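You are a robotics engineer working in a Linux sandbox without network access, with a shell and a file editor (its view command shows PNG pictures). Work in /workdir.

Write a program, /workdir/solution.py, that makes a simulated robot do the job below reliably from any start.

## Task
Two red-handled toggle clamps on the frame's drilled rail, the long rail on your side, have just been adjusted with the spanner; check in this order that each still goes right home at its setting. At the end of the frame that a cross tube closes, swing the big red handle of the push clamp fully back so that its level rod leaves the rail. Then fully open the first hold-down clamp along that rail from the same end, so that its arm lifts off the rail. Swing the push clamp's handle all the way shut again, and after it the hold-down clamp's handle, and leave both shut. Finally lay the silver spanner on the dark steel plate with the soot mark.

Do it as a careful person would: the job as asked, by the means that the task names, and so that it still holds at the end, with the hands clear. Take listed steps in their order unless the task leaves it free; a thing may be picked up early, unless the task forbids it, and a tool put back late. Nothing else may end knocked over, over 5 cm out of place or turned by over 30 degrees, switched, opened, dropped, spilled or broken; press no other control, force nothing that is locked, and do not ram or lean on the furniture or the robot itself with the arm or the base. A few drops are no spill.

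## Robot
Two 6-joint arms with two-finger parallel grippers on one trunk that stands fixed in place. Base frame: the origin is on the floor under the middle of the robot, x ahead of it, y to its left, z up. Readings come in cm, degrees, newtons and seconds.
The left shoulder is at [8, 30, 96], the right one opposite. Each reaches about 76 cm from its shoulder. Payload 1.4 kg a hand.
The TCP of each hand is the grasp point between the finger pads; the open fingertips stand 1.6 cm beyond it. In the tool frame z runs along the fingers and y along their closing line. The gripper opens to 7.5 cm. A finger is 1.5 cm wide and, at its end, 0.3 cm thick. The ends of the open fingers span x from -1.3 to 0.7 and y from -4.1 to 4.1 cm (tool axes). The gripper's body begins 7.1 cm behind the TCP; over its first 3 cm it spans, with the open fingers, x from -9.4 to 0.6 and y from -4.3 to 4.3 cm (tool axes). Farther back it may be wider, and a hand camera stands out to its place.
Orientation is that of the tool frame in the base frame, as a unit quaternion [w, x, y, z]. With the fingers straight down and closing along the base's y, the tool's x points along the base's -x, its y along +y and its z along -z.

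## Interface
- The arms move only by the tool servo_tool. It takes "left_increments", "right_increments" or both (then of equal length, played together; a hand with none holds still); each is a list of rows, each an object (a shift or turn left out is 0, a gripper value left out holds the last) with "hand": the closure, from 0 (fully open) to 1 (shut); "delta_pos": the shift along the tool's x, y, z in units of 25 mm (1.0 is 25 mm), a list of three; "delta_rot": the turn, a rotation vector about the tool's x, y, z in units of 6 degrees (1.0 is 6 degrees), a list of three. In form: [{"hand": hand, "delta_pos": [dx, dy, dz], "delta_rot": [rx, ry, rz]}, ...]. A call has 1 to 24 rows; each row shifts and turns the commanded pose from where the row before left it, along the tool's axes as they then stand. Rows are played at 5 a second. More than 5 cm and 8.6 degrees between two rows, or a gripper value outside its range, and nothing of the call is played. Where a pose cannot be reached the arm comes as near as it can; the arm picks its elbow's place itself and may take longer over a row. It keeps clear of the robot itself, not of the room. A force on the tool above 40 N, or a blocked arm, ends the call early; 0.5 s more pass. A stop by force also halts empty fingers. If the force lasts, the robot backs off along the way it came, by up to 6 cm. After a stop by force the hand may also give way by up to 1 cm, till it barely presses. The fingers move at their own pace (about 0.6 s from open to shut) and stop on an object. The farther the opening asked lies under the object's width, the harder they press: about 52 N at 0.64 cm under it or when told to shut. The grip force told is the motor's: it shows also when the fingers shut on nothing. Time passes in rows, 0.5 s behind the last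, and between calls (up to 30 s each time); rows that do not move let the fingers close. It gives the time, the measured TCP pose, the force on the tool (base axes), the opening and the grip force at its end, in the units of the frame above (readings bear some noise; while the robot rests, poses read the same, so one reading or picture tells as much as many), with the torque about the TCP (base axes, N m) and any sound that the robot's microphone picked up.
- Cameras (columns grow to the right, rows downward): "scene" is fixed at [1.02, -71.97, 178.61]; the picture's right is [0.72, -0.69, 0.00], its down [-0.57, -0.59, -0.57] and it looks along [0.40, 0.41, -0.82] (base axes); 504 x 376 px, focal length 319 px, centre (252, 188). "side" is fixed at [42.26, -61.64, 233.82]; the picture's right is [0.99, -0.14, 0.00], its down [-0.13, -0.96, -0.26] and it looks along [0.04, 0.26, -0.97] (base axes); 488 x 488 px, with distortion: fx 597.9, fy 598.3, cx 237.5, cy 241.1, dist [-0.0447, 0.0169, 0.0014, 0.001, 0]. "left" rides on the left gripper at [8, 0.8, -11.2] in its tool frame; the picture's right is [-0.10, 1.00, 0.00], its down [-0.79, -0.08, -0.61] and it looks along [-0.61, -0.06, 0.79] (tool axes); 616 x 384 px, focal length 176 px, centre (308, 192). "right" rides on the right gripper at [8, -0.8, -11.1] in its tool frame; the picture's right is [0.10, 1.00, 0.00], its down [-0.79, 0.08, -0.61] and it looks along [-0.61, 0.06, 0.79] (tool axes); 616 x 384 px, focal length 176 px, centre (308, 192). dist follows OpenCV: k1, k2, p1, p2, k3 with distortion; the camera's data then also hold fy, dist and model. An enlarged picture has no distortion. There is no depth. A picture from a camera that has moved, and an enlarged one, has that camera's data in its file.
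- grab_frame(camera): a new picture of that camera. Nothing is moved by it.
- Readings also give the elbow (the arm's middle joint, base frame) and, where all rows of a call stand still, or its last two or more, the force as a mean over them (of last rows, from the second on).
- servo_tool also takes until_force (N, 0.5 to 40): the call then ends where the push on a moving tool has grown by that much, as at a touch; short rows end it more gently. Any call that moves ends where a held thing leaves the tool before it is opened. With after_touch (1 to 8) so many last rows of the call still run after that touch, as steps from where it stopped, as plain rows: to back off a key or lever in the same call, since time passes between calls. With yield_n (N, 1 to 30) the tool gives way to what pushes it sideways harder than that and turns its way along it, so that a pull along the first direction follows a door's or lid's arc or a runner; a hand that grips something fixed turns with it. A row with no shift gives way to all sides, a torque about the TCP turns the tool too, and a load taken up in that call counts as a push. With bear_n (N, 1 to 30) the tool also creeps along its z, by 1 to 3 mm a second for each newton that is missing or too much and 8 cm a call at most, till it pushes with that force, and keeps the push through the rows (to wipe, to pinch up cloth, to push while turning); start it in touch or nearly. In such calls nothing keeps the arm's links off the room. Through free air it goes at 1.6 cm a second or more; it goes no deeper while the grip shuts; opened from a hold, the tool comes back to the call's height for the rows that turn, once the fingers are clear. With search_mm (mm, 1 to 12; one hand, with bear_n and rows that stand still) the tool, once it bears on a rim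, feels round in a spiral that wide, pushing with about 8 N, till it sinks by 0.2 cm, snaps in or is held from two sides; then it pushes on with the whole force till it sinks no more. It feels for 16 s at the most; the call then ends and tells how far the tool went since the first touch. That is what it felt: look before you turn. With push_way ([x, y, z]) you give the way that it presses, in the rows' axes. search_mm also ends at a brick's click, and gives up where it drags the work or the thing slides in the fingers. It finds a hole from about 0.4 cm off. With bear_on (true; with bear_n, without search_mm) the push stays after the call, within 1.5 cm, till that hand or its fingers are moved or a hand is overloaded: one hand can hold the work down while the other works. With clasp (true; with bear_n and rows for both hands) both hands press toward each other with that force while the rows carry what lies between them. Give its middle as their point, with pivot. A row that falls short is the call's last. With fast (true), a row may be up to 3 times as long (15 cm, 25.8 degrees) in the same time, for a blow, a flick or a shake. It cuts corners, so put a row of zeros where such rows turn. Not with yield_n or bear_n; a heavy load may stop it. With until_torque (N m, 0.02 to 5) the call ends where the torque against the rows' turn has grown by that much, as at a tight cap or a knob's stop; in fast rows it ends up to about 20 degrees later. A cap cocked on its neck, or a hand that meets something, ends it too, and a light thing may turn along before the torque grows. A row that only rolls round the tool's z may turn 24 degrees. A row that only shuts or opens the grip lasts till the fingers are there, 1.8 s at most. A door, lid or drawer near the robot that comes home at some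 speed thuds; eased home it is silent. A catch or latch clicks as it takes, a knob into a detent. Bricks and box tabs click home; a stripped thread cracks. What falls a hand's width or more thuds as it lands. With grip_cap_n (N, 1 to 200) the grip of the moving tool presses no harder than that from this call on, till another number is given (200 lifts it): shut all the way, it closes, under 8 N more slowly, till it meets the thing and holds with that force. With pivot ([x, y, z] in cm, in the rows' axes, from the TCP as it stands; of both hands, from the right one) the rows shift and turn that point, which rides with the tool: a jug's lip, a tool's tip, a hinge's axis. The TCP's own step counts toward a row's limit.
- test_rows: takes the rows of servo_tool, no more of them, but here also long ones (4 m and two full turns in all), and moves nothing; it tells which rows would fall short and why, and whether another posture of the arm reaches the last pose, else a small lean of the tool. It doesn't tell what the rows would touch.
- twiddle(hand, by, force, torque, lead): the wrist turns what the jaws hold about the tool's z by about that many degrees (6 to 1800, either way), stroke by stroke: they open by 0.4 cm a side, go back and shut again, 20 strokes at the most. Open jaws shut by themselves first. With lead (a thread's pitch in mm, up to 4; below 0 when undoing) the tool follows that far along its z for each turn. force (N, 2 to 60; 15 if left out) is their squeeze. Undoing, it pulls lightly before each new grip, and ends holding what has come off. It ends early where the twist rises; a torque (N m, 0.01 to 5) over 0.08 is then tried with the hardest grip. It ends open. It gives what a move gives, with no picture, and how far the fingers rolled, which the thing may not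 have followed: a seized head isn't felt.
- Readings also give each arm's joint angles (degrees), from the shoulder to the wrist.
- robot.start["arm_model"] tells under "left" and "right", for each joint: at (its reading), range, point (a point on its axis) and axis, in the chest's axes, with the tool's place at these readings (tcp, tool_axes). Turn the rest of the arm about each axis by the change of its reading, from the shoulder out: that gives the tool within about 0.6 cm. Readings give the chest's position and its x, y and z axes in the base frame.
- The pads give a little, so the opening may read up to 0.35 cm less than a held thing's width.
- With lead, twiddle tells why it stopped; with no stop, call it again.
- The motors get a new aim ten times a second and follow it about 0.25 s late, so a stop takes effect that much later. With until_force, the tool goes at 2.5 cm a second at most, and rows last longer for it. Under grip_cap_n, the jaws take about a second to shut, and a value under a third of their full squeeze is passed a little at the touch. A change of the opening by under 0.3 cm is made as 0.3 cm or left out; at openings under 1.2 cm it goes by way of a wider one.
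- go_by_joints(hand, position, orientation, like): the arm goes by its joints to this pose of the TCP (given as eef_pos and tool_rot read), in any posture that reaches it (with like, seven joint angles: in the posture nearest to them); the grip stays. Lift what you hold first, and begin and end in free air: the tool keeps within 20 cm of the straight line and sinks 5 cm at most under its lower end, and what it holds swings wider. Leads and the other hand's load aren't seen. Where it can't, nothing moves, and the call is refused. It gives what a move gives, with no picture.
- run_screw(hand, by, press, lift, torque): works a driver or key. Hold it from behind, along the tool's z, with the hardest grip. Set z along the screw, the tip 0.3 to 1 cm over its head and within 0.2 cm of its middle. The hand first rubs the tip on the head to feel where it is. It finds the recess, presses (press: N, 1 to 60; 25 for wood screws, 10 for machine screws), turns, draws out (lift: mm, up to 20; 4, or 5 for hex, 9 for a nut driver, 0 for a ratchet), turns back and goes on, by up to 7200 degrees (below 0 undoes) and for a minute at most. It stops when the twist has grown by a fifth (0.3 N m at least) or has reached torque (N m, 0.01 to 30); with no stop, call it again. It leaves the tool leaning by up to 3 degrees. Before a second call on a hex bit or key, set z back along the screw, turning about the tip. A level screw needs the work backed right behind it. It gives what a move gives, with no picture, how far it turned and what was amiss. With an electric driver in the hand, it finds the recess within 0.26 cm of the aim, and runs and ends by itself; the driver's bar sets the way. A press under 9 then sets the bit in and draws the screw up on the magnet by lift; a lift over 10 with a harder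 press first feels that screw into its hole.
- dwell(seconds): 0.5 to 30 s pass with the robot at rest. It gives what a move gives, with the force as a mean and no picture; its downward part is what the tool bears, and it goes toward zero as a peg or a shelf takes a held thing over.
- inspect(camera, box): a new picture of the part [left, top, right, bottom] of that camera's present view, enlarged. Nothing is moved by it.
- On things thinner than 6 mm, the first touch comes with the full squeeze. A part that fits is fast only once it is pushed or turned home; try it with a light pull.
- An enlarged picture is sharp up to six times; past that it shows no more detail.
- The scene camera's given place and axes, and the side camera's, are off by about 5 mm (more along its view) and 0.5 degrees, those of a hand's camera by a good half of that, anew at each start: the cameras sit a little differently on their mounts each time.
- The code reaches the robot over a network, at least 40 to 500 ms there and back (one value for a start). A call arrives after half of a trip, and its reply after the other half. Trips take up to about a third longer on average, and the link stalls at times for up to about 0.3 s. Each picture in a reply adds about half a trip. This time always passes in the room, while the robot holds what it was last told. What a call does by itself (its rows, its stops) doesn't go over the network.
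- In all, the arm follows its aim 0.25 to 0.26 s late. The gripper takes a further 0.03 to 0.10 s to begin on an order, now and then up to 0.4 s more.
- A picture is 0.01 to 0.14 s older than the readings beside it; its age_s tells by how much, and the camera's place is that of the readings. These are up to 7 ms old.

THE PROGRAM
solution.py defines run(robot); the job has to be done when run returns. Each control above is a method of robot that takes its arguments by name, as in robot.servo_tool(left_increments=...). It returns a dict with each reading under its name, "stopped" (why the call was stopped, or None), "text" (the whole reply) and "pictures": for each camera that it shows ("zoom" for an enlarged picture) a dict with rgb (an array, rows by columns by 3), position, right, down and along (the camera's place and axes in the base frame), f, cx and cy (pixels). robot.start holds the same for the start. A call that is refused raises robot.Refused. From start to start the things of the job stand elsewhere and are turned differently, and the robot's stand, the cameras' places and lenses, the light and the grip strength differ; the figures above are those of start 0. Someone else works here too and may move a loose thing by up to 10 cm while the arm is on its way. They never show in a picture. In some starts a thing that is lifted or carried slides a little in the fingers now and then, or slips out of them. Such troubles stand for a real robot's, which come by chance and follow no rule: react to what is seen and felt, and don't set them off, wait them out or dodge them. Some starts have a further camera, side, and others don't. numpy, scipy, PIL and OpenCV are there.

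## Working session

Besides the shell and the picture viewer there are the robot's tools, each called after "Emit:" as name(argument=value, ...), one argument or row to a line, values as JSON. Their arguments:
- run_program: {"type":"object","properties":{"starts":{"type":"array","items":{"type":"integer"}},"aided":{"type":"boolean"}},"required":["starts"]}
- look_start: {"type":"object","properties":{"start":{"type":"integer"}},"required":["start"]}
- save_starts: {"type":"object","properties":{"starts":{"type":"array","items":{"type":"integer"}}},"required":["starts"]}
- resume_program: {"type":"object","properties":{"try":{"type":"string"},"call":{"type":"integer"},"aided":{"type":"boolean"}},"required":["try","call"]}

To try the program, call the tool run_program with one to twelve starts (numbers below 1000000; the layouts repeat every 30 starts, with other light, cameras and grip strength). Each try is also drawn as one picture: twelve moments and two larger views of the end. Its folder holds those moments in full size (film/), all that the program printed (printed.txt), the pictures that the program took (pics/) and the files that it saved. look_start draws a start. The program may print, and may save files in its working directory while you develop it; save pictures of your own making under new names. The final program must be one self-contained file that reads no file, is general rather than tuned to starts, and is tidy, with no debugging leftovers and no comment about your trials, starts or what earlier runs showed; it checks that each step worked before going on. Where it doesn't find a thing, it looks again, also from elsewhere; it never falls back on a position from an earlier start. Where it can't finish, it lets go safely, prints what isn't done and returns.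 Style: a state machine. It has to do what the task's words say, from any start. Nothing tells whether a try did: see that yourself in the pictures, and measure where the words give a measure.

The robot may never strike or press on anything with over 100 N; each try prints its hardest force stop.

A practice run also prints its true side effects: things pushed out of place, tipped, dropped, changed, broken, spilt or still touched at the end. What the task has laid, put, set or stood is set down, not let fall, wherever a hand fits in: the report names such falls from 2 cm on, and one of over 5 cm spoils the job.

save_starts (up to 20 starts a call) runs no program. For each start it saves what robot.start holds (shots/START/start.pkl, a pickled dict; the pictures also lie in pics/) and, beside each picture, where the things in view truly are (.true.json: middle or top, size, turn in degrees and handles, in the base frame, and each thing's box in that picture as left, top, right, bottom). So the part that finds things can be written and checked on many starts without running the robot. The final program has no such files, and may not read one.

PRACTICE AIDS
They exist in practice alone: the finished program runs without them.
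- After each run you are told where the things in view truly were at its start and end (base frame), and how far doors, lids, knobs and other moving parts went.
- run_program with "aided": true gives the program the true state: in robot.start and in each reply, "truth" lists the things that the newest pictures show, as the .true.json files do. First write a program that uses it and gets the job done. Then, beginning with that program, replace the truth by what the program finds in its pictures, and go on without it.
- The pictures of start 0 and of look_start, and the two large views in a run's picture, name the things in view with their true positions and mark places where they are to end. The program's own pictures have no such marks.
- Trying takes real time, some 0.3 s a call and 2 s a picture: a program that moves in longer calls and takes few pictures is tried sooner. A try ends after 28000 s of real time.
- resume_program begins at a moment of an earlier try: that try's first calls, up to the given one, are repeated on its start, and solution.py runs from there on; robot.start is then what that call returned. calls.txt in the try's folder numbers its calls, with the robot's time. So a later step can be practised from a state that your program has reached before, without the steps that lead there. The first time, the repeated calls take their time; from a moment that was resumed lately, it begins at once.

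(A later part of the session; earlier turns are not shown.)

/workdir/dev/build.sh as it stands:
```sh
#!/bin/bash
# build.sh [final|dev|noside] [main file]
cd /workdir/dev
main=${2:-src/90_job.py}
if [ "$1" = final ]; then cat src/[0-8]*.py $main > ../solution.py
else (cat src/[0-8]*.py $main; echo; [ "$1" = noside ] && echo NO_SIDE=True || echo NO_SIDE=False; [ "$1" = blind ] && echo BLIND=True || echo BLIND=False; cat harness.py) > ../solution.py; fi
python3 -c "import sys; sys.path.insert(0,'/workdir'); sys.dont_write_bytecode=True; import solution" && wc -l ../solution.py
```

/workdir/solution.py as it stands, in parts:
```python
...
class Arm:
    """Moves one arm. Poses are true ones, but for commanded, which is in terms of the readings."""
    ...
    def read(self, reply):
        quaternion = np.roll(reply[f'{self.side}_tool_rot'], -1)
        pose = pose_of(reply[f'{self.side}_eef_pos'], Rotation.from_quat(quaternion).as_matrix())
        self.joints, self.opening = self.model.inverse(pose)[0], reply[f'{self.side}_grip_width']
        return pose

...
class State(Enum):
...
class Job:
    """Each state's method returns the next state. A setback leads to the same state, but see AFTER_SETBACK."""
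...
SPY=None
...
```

```bash
cd /workdir/dev; python3 sm.py 043; grep -n -B12 -A12 -i "force\|above" ../runs/043_start231029/printed.txt | cut -c1-220 | head -60
```

```text
216021: rPbbb>86 rPbb>115 rHb>10 rHb>62 rPbbb>-0 rH>6 rH>-0 p.88 p.83 P.88 s.68 s.79 S.73 T[c0.27 l12 o3.0 s0] S.39 S.41 hove>P4.51 z-0.6 S.41 S.41 pick>C1.82 ~0 ~0 carr>S1.82 z0.4 set_>L P.73 S.80 T[c1.08 l42 o-4.0 s0] S.65 S.65 hove>P4.54 z-0.4 S.65 S.64 pick>C1.6 ~0 ~0 ~0 ~0 ~0 ~0 ~0 carr>S1.6 z-0.1 set_>L P.69 S.79 calls 333 time 503.0 cpu 36
219005: rP>115 rHb>10 rHbbb>62 rPbb>-0 rHb>7 rH>-0 p.90 p.74 P.87 s.61 s.68 S.81 T[c0.91 l42 o4.0 s0] S.65 S.65 hove>P4.47 z-0.2 S.53*3 S.53*3 pick>C1.9 ~0 ~0 ~0 ~0 ~-1 ~0 ~0 carr>S1.9 z-0.2 set_>L P.78*3 S.54 calls 271 time 434.0 cpu 29
231029: rP>115 rH>17 rH>62 rP>-0 rHb>6 rH
     [207] stopped in row 4 (right hand): the force on the tool passed its limit at 40 N (the readings are from after the stop); the 
>-0 p.83 p.74 P.74 s.68 s.59 S.79 T[c1.00 l36 o-2.0 s22] S.34 S.35 hove>P4.48 z0.3 S.54 S.54 pick>C1.62 ~0 ~0 ~0 ~0 ~0 ~0 ~0 ~0 ~0 ~0 ~0 ~0 ~0 carr>S1.62 z0.3 set_>L P.72 S.66 calls 283 time 485.1 cpu 30
240021: rPbbbb>92 rPbbb>115 rHb>10 rHb>62 rPbbb>-0 rH>6 rH>-0 p.91 p.78 P.87 s.68 s.61 S.84 T[c0.27 l12 o3.0 s0] S.42 S.41 hove>P4.46 z-0.6 S.41*3 S.41*3 pick>C1.84 ~0 ~0 carr>S1.84 z-0.6 set_>L P.73 S.84 T[c1.16 l42 o-2.0 s-22] S.52 S.51 hove>P4.52 z-0.4 S.65 S.64 pick>C1.64 ~-1 ~0 ~0 ~0 ~0 ~0 ~0 ~0 carr>S1.64 z0.6 set_>L P.63 S.82 calls 337 time 573.2 cpu 38
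243026: rPbbbb>106 rPbb>115 rH>7 rHbb>62 rPb>-0 rHb>7 rH>-0 p.87 p.80 P.85 s.76 s.66 S.85 T[c1.36 l42 o5.5 s0] S.42 S.42 hove>P4.5 z-0. S.44 S.44 pick>C2.0 ~0 ~0 ~0 ~0 ~0 ~0 ~0 ~0 ~0 ~0 ~0 carr>S2.0 z0.2 set_>L P.74 S.69 calls 318 time 505.9 cpu 34
246021: rPbbbb>96 rPbb>115 rHb>11>(scene 11±0.5 m0.58) rH>62 rPbbb>-0 rH>6 rH>-0>(scene 0±0.6 m0.59) p.83 p.86 P.86 s.82 s.73 S.85 T[c0.28 l12 o3.0 s0] S.41 S.41 hove>P4.49 z-0.5 S.37 S.38 pick>C1.84 ~0 ~0 carr>S1.84 z-0.5 set_>L P.71 S.75 T[c1.09 l36 o-5.5 s0] S.71 S.71 hove>P4.54 z-0.3 S.60 S.58 pick>C1.56 ~0 ~0 ~0 ~0 ~0 ~0 carr>S1.56 z0.1 set_>L P.70 S.64 T[c0.81 l42 o-4.0 s0] S.57 S.57 hove>P4.46 z-0.3 S.59 S.59 pick>C1.62 ~-1 ~-1 carr>S1.62 z-0.3 set_>L P.66*3 S.63 calls 384 time 565.9 cpu 41
28-  [165] angle scene -0.6+-0.8 m 0.85 true -0.0
29-  [166] angle side -0.0+-0.8 m 0.97 true -0.0
30-[166] t302 right hold-down clamp 61.6 0 h 0 roll 0 (20, 20)
31-  [171] obs right .4 .9 .9 .0 .9 .7 .1 [ 58.23 -32.59  -0.21]
32-  [175] hold True 1.73 27.8 true 62.0
33-  [187] stopped in row 2 (right hand): the arm was blocked (hand on something outside); the commanded pose is now the measured one []
34-  swing 61/1.7 60/1.7 60/1.7 59/1.7 54/1.7 46/1.7 36/1.7 18/1.7 6/1.7 6/1.7 6/1.7 7/1.7 6/1.7 6/1.7 6/1.7
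35-  [196] angle scene 6.4+-0.5 m 0.98 true 6.5
36-  [197] angle side 6.4+-1.2 m 0.98 true 6.5
37-[197] t351 right hold-down clamp 6.4 -10 h 0 roll 90 None
38-  [202] obs right .0 .8 .0 .0 .0 .0 .0 [ 58.22 -32.59  -0.21]
39-  [205] hold True 0.78 56.9 true 6.3
40:  [207] stopped in row 4 (right hand): the force on the tool passed its limit at 40 N (the readings are from after the stop); the commanded pose is now the measured one []
41-  lever_over 6/0.8 -0/0.8
42-  [213] angle scene -0.1+-0.6 m 0.98 true -0.0
43-  [214] angle side -0.1+-1.4 m 0.97 true -0.0
44-  [215] find plate scene 0.83 [ 66.8 -50. ] 108 ([67.1, -50.0, 76.2], 109.0, 0)
45-  [216] find plate side 0.74 [ 67.  -50.2] 108 ([67.1, -50.0, 76.2], 109.0, 0)
46-  [220] find plate right 0.74 [ 66.6 -50.4] 108 ([67.1, -50.0, 76.2], 109.0, 0)
47-  [221] find spanner scene 0.68 [ 29.7 -55.1] -150 ([29.6, -55.3, 76.5], -148.0, 1)
48-  [222] find spanner side 0.59 [ 29.7 -55.5] -147 ([29.6, -55.3, 76.5], -148.0, 1)
49-  [225] find spanner right 0.79 [ 29.7 -55.1] -150 ([29.6, -55.3, 76.5], -148.0, 1)
50-[225] t406 transfer c1.00 lean 36.0 off -2.0 skew 22.0 to [ 66.6 -50.4  76.4] -42.0
51-  [229] find spanner right 0.34 [ 28.9 -55.3] -150 ([29.6, -55.3, 76.5], -148.0, 1)
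52-  [229] find spanner right 0.35 [ 28.9 -55.3] -150 ([29.6, -55.3, 76.5], -148.0, 1)
```

```bash
cd /workdir/dev; cat > weak.py <<'E'

# ---- test: no clamps, first two grips weak ----
_c=Job.calibrate
def _cal2(job):
    _c(job); return State.SURVEY_BENCH
Job.calibrate=_cal2
WEAK=[6.,6.]
_sf=Arm.set_fingers
Arm.set_fingers=lambda a,o,force=200:_sf(a,o,WEAK.pop() if o==0 and WEAK else force)
E
./build.sh dev; cat weak.py >> ../solution.py
```

```text
1616 ../solution.py
```

Emit:
run_program(
  starts=[216021,219005,243026,150000],
  aided=true,
)

```text
start 216021: the program ran to its end; ended at 207 s after 130 calls; force stops 0; side effects: none; picture: runs/044_start216021/film.png
truly, at the start (base frame, cm): near push clamp middle [69.5, 9.3, 95.4], turned to -0.0 degrees (shut 0.0, open 115.0); drilled rail near clamp middle [50.1, 29.5, 96.2], turned to -0.0 degrees (shut 0.0, open 62.0); spanner middle [53.9, -34.8, 76.3], turned -14.0 degrees; wide test plate middle [73.3, -19.9, 76.2], turned 127.0 degrees; tape measure middle [46.7, -42.4, 79.3], turned 75.0 degrees; far push clamp middle [32.4, 46.3, 95.4], turned to -0.0 degrees (shut 0.0, open 115.0); anti-spatter spray trigger middle [40.9, -48.1, 94.0], turned to -0.0 degrees (shut 0.0, open 20.0); far push clamp plunger middle [34.4, 48.2, 91.2], slid to 0.04 (shut 0.0, open 3.0); anti-spatter spray middle [39.6, -50.9, 87.2], turned -115.0 degrees; degreaser spray trigger middle [54.1, -49.8, 94.0], turned to -0.0 degrees (shut 0.0, open 20.0); degreaser spray middle [52.0, -52.0, 87.2], turned -135.0 degrees; drilled rail near clamp bar middle [56.4, 35.7, 96.2], turned to 0.0 degrees (shut 0.0, open 90.0); plain cross tube middle [48.6, 62.5, 91.0], turned 45.0 degrees;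 drilled steel rail middle [25.5, 68.7, 91.0], turned 45.0 degrees; drilled rail far clamp middle [14.6, 65.0, 96.2], turned to -0.0 degrees (shut 0.0, open 62.0); rubber mallet middle [72.8, -41.7, 78.9], turned 45.0 degrees
truly, at the end (base frame, cm): near push clamp middle [69.5, 9.3, 95.4], turned to -0.0 degrees (shut 0.0, open 115.0); drilled rail near clamp middle [50.1, 29.5, 96.2], turned to -0.0 degrees (shut 0.0, open 62.0); spanner middle [72.6, -19.4, 76.7], turned -11.0 degrees; wide test plate middle [73.3, -19.9, 76.2], turned 127.0 degrees; far push clamp middle [32.4, 46.3, 95.4], turned to -0.0 degrees (shut 0.0, open 115.0); far push clamp plunger middle [34.4, 48.2, 91.2], slid to 0.04 (shut 0.0, open 3.0); anti-spatter spray trigger middle [40.9, -48.1, 94.0], turned to -0.0 degrees (shut 0.0, open 20.0); drilled rail far clamp middle [14.6, 65.0, 96.2], turned to -0.0 degrees (shut 0.0, open 62.0); drilled rail near clamp bar middle [56.4, 35.7, 96.2], turned to 0.0 degrees (shut 0.0, open 90.0); drilled rail far clamp bar middle [21.0, 71.4, 96.7], turned to 0.0 degrees (shut 0.0, open 90.0); drilled steel rail middle [25.5, 68.7, 91.0], turned 45.0 degrees; plain cross tube middle [48.6, 62.5, 91.0], turned 45.0 degrees; degreaser spray trigger middle [54.1, -49.8, 94.0], turned to -0.0 degrees (shut 0.0, open 20.0); anti-spatter spray middle [39.6, -50.9, 87.2], turned -115.0 degrees; tape measure middle [46.7, -42.4, 79.3], turned 75.0 degrees; degreaser spray middle [52.0, -52.0, 87.2], turned -135.0 degrees
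truly, parts that move: near push clamp turns from 0 (shut) to 115 (open) degrees: -0 at the start, -0 to -0 on the way, -0 at the end; drilled rail near clamp turns from 0 (shut) to 62 (open) degrees: -0 at the start, -0 to -0 on the way, -0 at the end; far push clamp turns from 0 (shut) to 115 (open) degrees: -0 at the start, -0 to -0 on the way, -0 at the end; anti-spatter spray trigger turns from 0 (shut) to 20 (open) degrees: -0 at the start, -0 to -0 on the way, -0 at the end; far push clamp plunger slides from 0 (shut) to 30 (open) mm: 0.4 at the start, 0.4 to 0.4 on the way, 0.4 at the end; degreaser spray trigger turns from 0 (shut) to 20 (open) degrees: -0 at the start, -0 to -0 on the way, -0 at the end; drilled rail near clamp bar turns from 0 (shut) to 90 (open) degrees: 0 at the start, 0 to 0 on the way, 0 at the end; drilled rail far clamp turns from 0 (shut) to 62 (open) degrees: -0 at the start, -0 to -0 on the way, -0 at the end

start 219005: the program ran to its end; ended at 287 s after 167 calls; force stops 0; side effects: none; picture: runs/044_start219005/film.png
truly, at the start (base frame, cm): near push clamp middle [62.4, 9.3, 95.4], turned to -0.0 degrees (shut 0.0, open 115.0); drilled rail near clamp middle [43.0, 29.5, 96.2], turned to -0.0 degrees (shut 0.0, open 62.0); spanner middle [58.3, -22.3, 76.5], turned -119.0 degrees; wide test plate middle [75.0, -8.8, 76.2], turned 138.0 degrees; tape measure middle [39.6, -42.4, 79.3], turned 75.0 degrees; drilled rail near clamp bar middle [49.3, 35.7, 96.2], turned to 0.0 degrees (shut 0.0, open 90.0); anti-spatter spray trigger middle [33.8, -48.1, 94.0], turned to -0.0 degrees (shut 0.0, open 20.0); degreaser spray trigger middle [47.1, -49.8, 94.0], turned to -0.0 degrees (shut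 0.0, open 20.0); anti-spatter spray middle [32.5, -50.9, 87.2], turned -115.0 degrees; degreaser spray middle [44.9, -52.0, 87.2], turned -135.0 degrees; near push clamp plunger middle [64.3, 11.2, 91.2], slid to 0.04 (shut 0.0, open 3.0); far push clamp middle [25.4, 46.3, 95.4], turned to -0.0 degrees (shut 0.0, open 115.0); far push clamp plunger middle [27.3, 48.2, 91.2], slid to 0.04 (shut 0.0, open 3.0); end tube clamp middle [70.1, 33.1, 96.2], turned to -0.0 degrees (shut 0.0, open 62.0); rubber mallet middle [65.8, -41.7, 78.9], turned 45.0 degrees; shop rag middle [53.0, -63.9, 76.3], its own corners [[53.5, -74.7, 76.3], [63.3, -63.6, 76.3], [52.5, -53.6, 76.6], [42.7, -64.6, 76.3]], 100% lying open
truly, at the end (base frame, cm): near push clamp middle [62.4, 9.3, 95.4], turned to -0.0 degrees (shut 0.0, open 115.0); drilled rail near clamp middle [43.0, 29.5, 96.2], turned to -0.0 degrees (shut 0.0, open 62.0); spanner middle [72.1, -9.5, 76.7], turned -172.0 degrees; wide test plate middle [75.0, -8.8, 76.2], turned 138.0 degrees; far push clamp middle [25.4, 46.3, 95.4], turned to -0.0 degrees (shut 0.0, open 115.0); anti-spatter spray trigger middle [33.8, -48.1, 94.0], turned to -0.0 degrees (shut 0.0, open 20.0); far push clamp plunger middle [27.3, 48.2, 91.2], slid to 0.04 (shut 0.0, open 3.0); degreaser spray trigger middle [47.1, -49.8, 94.0], turned to -0.0 degrees (shut 0.0, open 20.0); drilled rail near clamp bar middle [49.3, 35.7, 96.2], turned to 0.0 degrees (shut 0.0, open 90.0); cross tube clamp bar middle [40.2, 64.2, 96.2], turned to 0.0 degrees (shut 0.0, open 90.0); plain cross tube middle [41.6, 62.5, 91.0], turned 45.0 degrees; cross tube clamp middle [33.9, 70.4, 96.2], turned to -0.0 degrees (shut 0.0, open 62.0); anti-spatter spray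 middle [32.5, -50.9, 87.2], turned -115.0 degrees; drilled rail far clamp middle [7.5, 65.0, 96.2], turned to -0.0 degrees (shut 0.0, open 62.0); degreaser spray middle [44.9, -52.0, 87.2], turned -135.0 degrees; drilled steel rail middle [18.4, 68.7, 91.0], turned 45.0 degrees
truly, parts that move: near push clamp turns from 0 (shut) to 115 (open) degrees: -0 at the start, -0 to -0 on the way, -0 at the end; drilled rail near clamp turns from 0 (shut) to 62 (open) degrees: -0 at the start, -0 to -0 on the way, -0 at the end; drilled rail near clamp bar turns from 0 (shut) to 90 (open) degrees: 0 at the start, 0 to 0 on the way, 0 at the end; anti-spatter spray trigger turns from 0 (shut) to 20 (open) degrees: -0 at the start, -0 to -0 on the way, -0 at the end; degreaser spray trigger turns from 0 (shut) to 20 (open) degrees: -0 at the start, -0 to -0 on the way, -0 at the end; near push clamp plunger slides from 0 (shut) to 30 (open) mm: 0.4 at the start, 0.4 to 0.4 on the way, 0.4 at the end; far push clamp turns from 0 (shut) to 115 (open) degrees: -0 at the start, -0 to -0 on the way, -0 at the end; far push clamp plunger slides from 0 (shut) to 30 (open) mm: 0.4 at the start, 0.4 to 0.4 on the way, 0.4 at the end

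start 243026: the program ran to its end; ended at 274 s after 168 calls; force stops 0; side effects: none; picture: runs/044_start243026/film.png
truly, at the start (base frame, cm): near push clamp middle [69.5, 9.3, 95.4], turned to -0.0 degrees (shut 0.0, open 115.0); drilled rail near clamp middle [50.1, 29.5, 96.2], turned to -0.0 degrees (shut 0.0, open 62.0); spanner middle [53.7, -35.7, 76.4], turned 127.0 degrees; wide test plate middle [75.0, -13.3, 76.2], turned -135.0 degrees; tape measure middle [46.7, -42.4, 79.3], turned 75.0 degrees; far push clamp middle [32.4, 46.3, 95.4], turned to -0.0 degrees (shut 0.0, open 115.0); far push clamp plunger middle [34.4, 48.2, 91.2], slid to 0.04 (shut 0.0, open 3.0); anti-spatter spray trigger middle [40.9, -48.1, 94.0], turned to -0.0 degrees (shut 0.0, open 20.0); anti-spatter spray middle [39.6, -50.9, 87.2], turned -115.0 degrees; degreaser spray trigger middle [54.1, -49.8, 94.0], turned to -0.0 degrees (shut 0.0, open 20.0); degreaser spray middle [52.0, -52.0, 87.2], turned -135.0 degrees; drilled rail near clamp bar middle [56.4, 35.7, 96.2], turned to 0.0 degrees (shut 0.0, open 90.0); plain cross tube middle [48.6, 62.5, 91.0], turned 45.0 degrees; cross tube clamp bar middle [47.2, 64.2, 96.2], turned to 0.0 degrees (shut 0.0, open 90.0); drilled steel rail middle [25.5, 68.7, 91.0], turned 45.0 degrees; drilled rail far clamp middle [14.6, 65.0, 96.2], turned to -0.0 degrees (shut 0.0, open 62.0)
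truly, at the end (base frame, cm): near push clamp middle [69.5, 9.3, 95.4], turned to -0.0 degrees (shut 0.0, open 115.0); drilled rail near clamp middle [50.1, 29.5, 96.2], turned to -0.0 degrees (shut 0.0, open 62.0); spanner middle [74.2, -13.8, 76.8], turned -164.0 degrees; wide test plate middle [75.0, -13.3, 76.2], turned -135.0 degrees; far push clamp middle [32.4, 46.3, 95.4], turned to -0.0 degrees (shut 0.0, open 115.0); far push clamp plunger middle [34.4, 48.2, 91.2], slid to 0.04 (shut 0.0, open 3.0); anti-spatter spray trigger middle [40.9, -48.1, 94.0], turned to -0.0 degrees (shut 0.0, open 20.0); drilled rail far clamp middle [14.6, 65.0, 96.2], turned to -0.0 degrees (shut 0.0, open 62.0); cross tube clamp bar middle [47.2, 64.2, 96.2], turned to 0.0 degrees (shut 0.0, open 90.0); drilled rail near clamp bar middle [56.4, 35.7, 96.2], turned to 0.0 degrees (shut 0.0, open 90.0); degreaser spray trigger middle [54.1, -49.8, 94.0], turned to -0.0 degrees (shut 0.0, open 20.0); cross tube clamp middle [41.0, 70.4, 96.2], turned to -0.0 degrees (shut 0.0, open 62.0); drilled rail far clamp bar middle [21.0, 71.4, 96.7], turned to 0.0 degrees (shut 0.0, open 90.0); drilled steel rail middle [25.5, 68.7, 91.0], turned 45.0 degrees; anti-spatter spray middle [39.6, -50.9, 87.2], turned -115.0 degrees; plain cross tube middle [48.6, 62.5, 91.0], turned 45.0 degrees
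truly, parts that move: near push clamp turns from 0 (shut) to 115 (open) degrees: -0 at the start, -0 to -0 on the way, -0 at the end; drilled rail near clamp turns from 0 (shut) to 62 (open) degrees: -0 at the start, -0 to -0 on the way, -0 at the end; far push clamp turns from 0 (shut) to 115 (open) degrees: -0 at the start, -0 to -0 on the way, -0 at the end; far push clamp plunger slides from 0 (shut) to 30 (open) mm: 0.4 at the start, 0.4 to 0.4 on the way, 0.4 at the end; anti-spatter spray trigger turns from 0 (shut) to 20 (open) degrees: -0 at the start, -0 to -0 on the way, -0 at the end; degreaser spray trigger turns from 0 (shut) to 20 (open) degrees: -0 at the start, -0 to -0 on the way, -0 at the end; drilled rail near clamp bar turns from 0 (shut) to 90 (open) degrees: 0 at the start, 0 to 0 on the way, 0 at the end; cross tube clamp bar turns from 0 (shut) to 90 (open) degrees: 0 at the start, 0 to 0 on the way, 0 at the end

start 150000: the program ran to its end; ended at 428 s after 207 calls; force stops 0; side effects: none; picture: runs/044_start150000/film.png
truly, at the start (base frame, cm): near push clamp middle [65.7, -32.6, 95.4], turned to -0.0 degrees (shut 0.0, open 115.0); drilled rail near clamp middle [66.3, -4.6, 96.2], turned to -0.0 degrees (shut 0.0, open 62.0); spanner middle [22.7, -53.3, 76.4], turned 79.0 degrees; wide test plate middle [67.5, -46.3, 76.2], turned -32.0 degrees; far push clamp middle [65.7, 19.8, 95.4], turned to -0.0 degrees (shut 0.0, open 115.0); near push clamp plunger middle [68.4, -32.6, 91.2], slid to 0.04 (shut 0.0, open 3.0); far push clamp plunger middle [68.4, 19.8, 91.2], slid to 0.04 (shut 0.0, open 3.0); drilled rail far clamp middle [66.3, 45.6, 96.2], turned to -0.0 degrees (shut 0.0, open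 62.0); tape measure middle [13.0, -53.0, 79.3], turned 30.0 degrees; drilled steel rail middle [76.6, 40.5, 91.0], turned 0.0 degrees; drilled rail far clamp bar middle [75.4, 45.6, 96.7], turned to 0.0 degrees (shut 0.0, open 90.0); anti-spatter spray trigger middle [4.9, -53.0, 94.0], turned to -0.0 degrees (shut 0.0, open 20.0); rubber mallet middle [32.0, -71.0, 78.9], turned 0.0 degrees; degreaser spray trigger middle [13.1, -63.5, 94.0], turned to -0.0 degrees (shut 0.0, open 20.0); drilled rail near clamp bar middle [75.1, -4.6, 96.2], turned to 0.0 degrees (shut 0.0, open 90.0)
truly, at the end (base frame, cm): near push clamp middle [65.7, -32.6, 95.4], turned to -0.0 degrees (shut 0.0, open 115.0); drilled rail near clamp middle [66.3, -4.6, 96.2], turned to -0.0 degrees (shut 0.0, open 62.0); spanner middle [66.6, -47.0, 76.8], turned 158.0 degrees; wide test plate middle [67.5, -46.3, 76.2], turned -32.0 degrees; degreaser spray trigger middle [13.1, -63.5, 94.0], turned to -0.0 degrees (shut 0.0, open 20.0); anti-spatter spray trigger middle [4.9, -53.0, 94.0], turned to -0.0 degrees (shut 0.0, open 20.0); degreaser spray middle [10.0, -63.5, 87.2], turned -180.0 degrees; anti-spatter spray middle [2.0, -54.0, 87.2], turned -160.0 degrees; tape measure middle [13.0, -53.0, 79.3], turned 30.0 degrees; drilled rail far clamp middle [66.3, 45.6, 96.2], turned to -0.0 degrees (shut 0.0, open 62.0); shop rag middle [7.2, -77.7, 76.3], its own corners [[0.0, -85.7, 76.3], [14.8, -84.8, 76.3], [14.2, -70.1, 76.6], [-0.5, -70.9, 76.3]], 100% lying open
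truly, parts that move: near push clamp turns from 0 (shut) to 115 (open) degrees: -0 at the start, -0 to -0 on the way, -0 at the end; drilled rail near clamp turns from 0 (shut) to 62 (open) degrees: -0 at the start, -0 to -0 on the way, -0 at the end; far push clamp turns from 0 (shut) to 115 (open) degrees: -0 at the start, -0 to -0 on the way, -0 at the end; near push clamp plunger slides from 0 (shut) to 30 (open) mm: 0.4 at the start, 0.4 to 0.4 on the way, 0.4 at the end; far push clamp plunger slides from 0 (shut) to 30 (open) mm: 0.4 at the start, 0.4 to 0.4 on the way, 0.4 at the end; drilled rail far clamp turns from 0 (shut) to 62 (open) degrees: -0 at the start, -0 to -0 on the way, -0 at the end; drilled rail far clamp bar turns from 0 (shut) to 90 (open) degrees: 0 at the start, 0 to 0 on the way, 0 at the end; anti-spatter spray trigger turns from 0 (shut) to 20 (open) degrees: -0 at the start, -0 to -0 on the way, -0 at the end
```

```bash
cd /workdir/dev; python3 sm.py 044
```

```text
150000: p.81 p.73 P.78 s.62 s.48 S.82 T[c1.06 l36 o2.0 s0] S.51 S.51 hove>P4.5 z0.
   While picking up the spanner: the fingers missed the spanner's shank
 P.80 s.67 s.48 S.84 T[c1.14 l42 o4.0 s0] S.42 S.42 hove>P4.5 z0.
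   While picking up the spanner: the fingers missed the spanner's shank
 P.82 s.73 s.65 S.87 T[c0.89 l0 o0.0 s22] S.52 S.52 hove>P4.54 z-0.1 S.51 S.53 pick>C1.69 ~0 ~0 ~0 ~0 ~0 ~0 ~1 ~0 carr>S1.69 z-0.4 set_>L P.80 S.78 T[c0.41 l36 o2.0 s0] S.73 S.73 hove>P4.46 z-0.1 S.60 S.60 pick>C1.76 ~0 ~0 ~0 ~0 ~0 ~0 carr>S1.76 z-0.1 set_>L P.71 S.77 calls 207 time 427.3 cpu 53
216021: p.88 p.83 P.78 s.69 s.73 S.83 T[c2.09 l42 o-2.0 s-22] S.39 S.38 hove>P4.48 z-0.5 S.66 S.66 pick>C1.7 ~-2 ~-1 ~1 ~8 carr>S1.7 z-0.2 set_>L P.85 S.72 T[c1.04 l42 o-2.0 s0] S.44 S.43 hove>P4.51 z-0.5 S.59 S.59 pick>C1.73 ~-1 ~-1 ~-1 ~-1 carr>S1.73 z-0.5 set_>L P.74 S.72 calls 130 time 206.5 cpu 31
219005: p.89 p.74 P.86 s.57 s.69 S.80 T[c0.93 l42 o4.0 s0] S.74 S.72 hove>P4.45 z-0.3 S.39*9 S.53
   While picking up the spanner: the fingers hold the spanner at the wrong place
 P.85*3 s.70 s.40*13 S.83 T[c0.08 l0 o0.0 s0] S.83 S.83 hove>P4.47 z-0.6 S.67 S.68 pick>C1.75 ~-1 ~0 ~1 carr>S1.75 z-0.6 set_>L P.86*3 S.91 T[c0.85 l42 o4.0 s0] S.65 S.65 hove>P4.55 z-0.3 S.50 S.50 pick>C1.82 ~0 ~0 ~0 ~0 ~0 ~0 ~0 carr>S1.82 z0.5 set_>L P.73*3 S.67 calls 167 time 286.9 cpu 38
243026: p.88 p.82 P.83 s.76 s.69 S.85 T[c1.21 l42 o5.5 s0] S.41 S.41 hove>P4.51 z0.1 S.51 S.51 pick>C2.03 ~-6 carr>S2.03 z0.1 set_>L P.82 S.81 T[c1.47 l42 o4.0 s0] S.46 S.46 hove>P4.54 z0.1 S.51 S.51 pick>C1.94 ~-5 carr>S1.94 z0.2 set_>L P.83 S.68 T[c2.06 l42 o4.0 s0] S.64 S.64 hove>P4.54 z0.1 S.46 S.46 pick>C1.82 ~0 ~0 ~0 ~0 ~0 ~0 ~0 ~0 ~0 carr>S1.82 z0.3 set_>L P.72 S.71 calls 168 time 274.2 cpu 40
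```

```bash
cd /workdir/dev; ./build.sh final; awk 'length>120{print FILENAME": "FNR": "length}' ../solution.py; python3 -m pyflakes ../solution.py 2>&1 | head; python3 - <<'E'
import ast,re,collections
s=open('/workdir/solution.py').read(); t=ast.parse(s)
w=collections.Counter(re.findall(r'[A-Za-z_]\w*',s))
names=set()
for n in ast.walk(t):
    if isinstance(n,(ast.FunctionDef,ast.ClassDef)): names.add(n.name)
    elif isinstance(n,ast.Name) and isinstance(n.ctx,ast.Store): names.add(n.id)
    elif isinstance(n,ast.Attribute) and isinstance(n.ctx,ast.Store): names.add(n.attr)
    elif isinstance(n,ast.alias): names.add(n.asname or n.name)
print('once:',[n for n in names if w[n]<2])
print([l for l in s.split('\n') if re.search(r'truth|pickle|open\(|SPY|print\(',l)])
E
grep -n -A24 "def hangs_level" ../solution.py; cp ../solution.py final_045.py
```

```text
1538 ../solution.py
python3.13: No module named pyflakes
once: ['set_down', 'let_go', 'retire', 'hover', 'raise_arms', 'survey_bench', 'check_handle', 'pick_up', 'give_up']
["                print(f'While {self.state.value}: {trouble}')", "        print('Both clamps were opened fully and are shut again; the spanner lies on the plate.')", "        print('Not done:', '; '.join(step.value for step in STEPS if step not in self.finished))"]
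1491:    def hangs_level(self):
1492-        view = self.cell.whole_view(self.arm.side)
1493-        level = abs(self.transfer.swivel(self.arm.camera, self.grip_view, view)) <= MOST_SWIVEL
1494-        self.droops += not level
1495-        return level
1496-
1497-    def carry(self):
1498-        """Heights count from where the bench was felt.
1499-
1500-        If the hand is stopped, or the spanner droops so that its end might shove the plate, it is put down there.
1501-        """
1502-        arm, way = self.arm, self.transfer.way @ self.transfer.grip
1503-        way = shift(z=arm.pose[2, 3] - way[0, 2, 3]) @ way
1504-        aims = np.array([arm.model.pushing(pose, (0, 0, SPANNER_WEIGHT)) for pose in way])
1505-        self.spanner = self.transfer.way[-1]
1506-        if not all(arm.play(aims[leg], pace=1.5) and self.hangs_level() for leg in self.transfer.legs()):
1507-            held = arm.pose @ np.linalg.inv(self.transfer.grip)
1508-            self.spanner = shift(*origin(held)[:2], BENCH) @ turn(Z, bearing(held[:3, X]))
1509-        return State.SET_DOWN if arm.opening > 0.3 else State.LET_GO
1510-
1511-    def set_down(self):
1512-        self.arm.touch_down(self.spanner @ self.transfer.grip)
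1513-        return State.LET_GO
1514-
1515-    def let_go(self):
```

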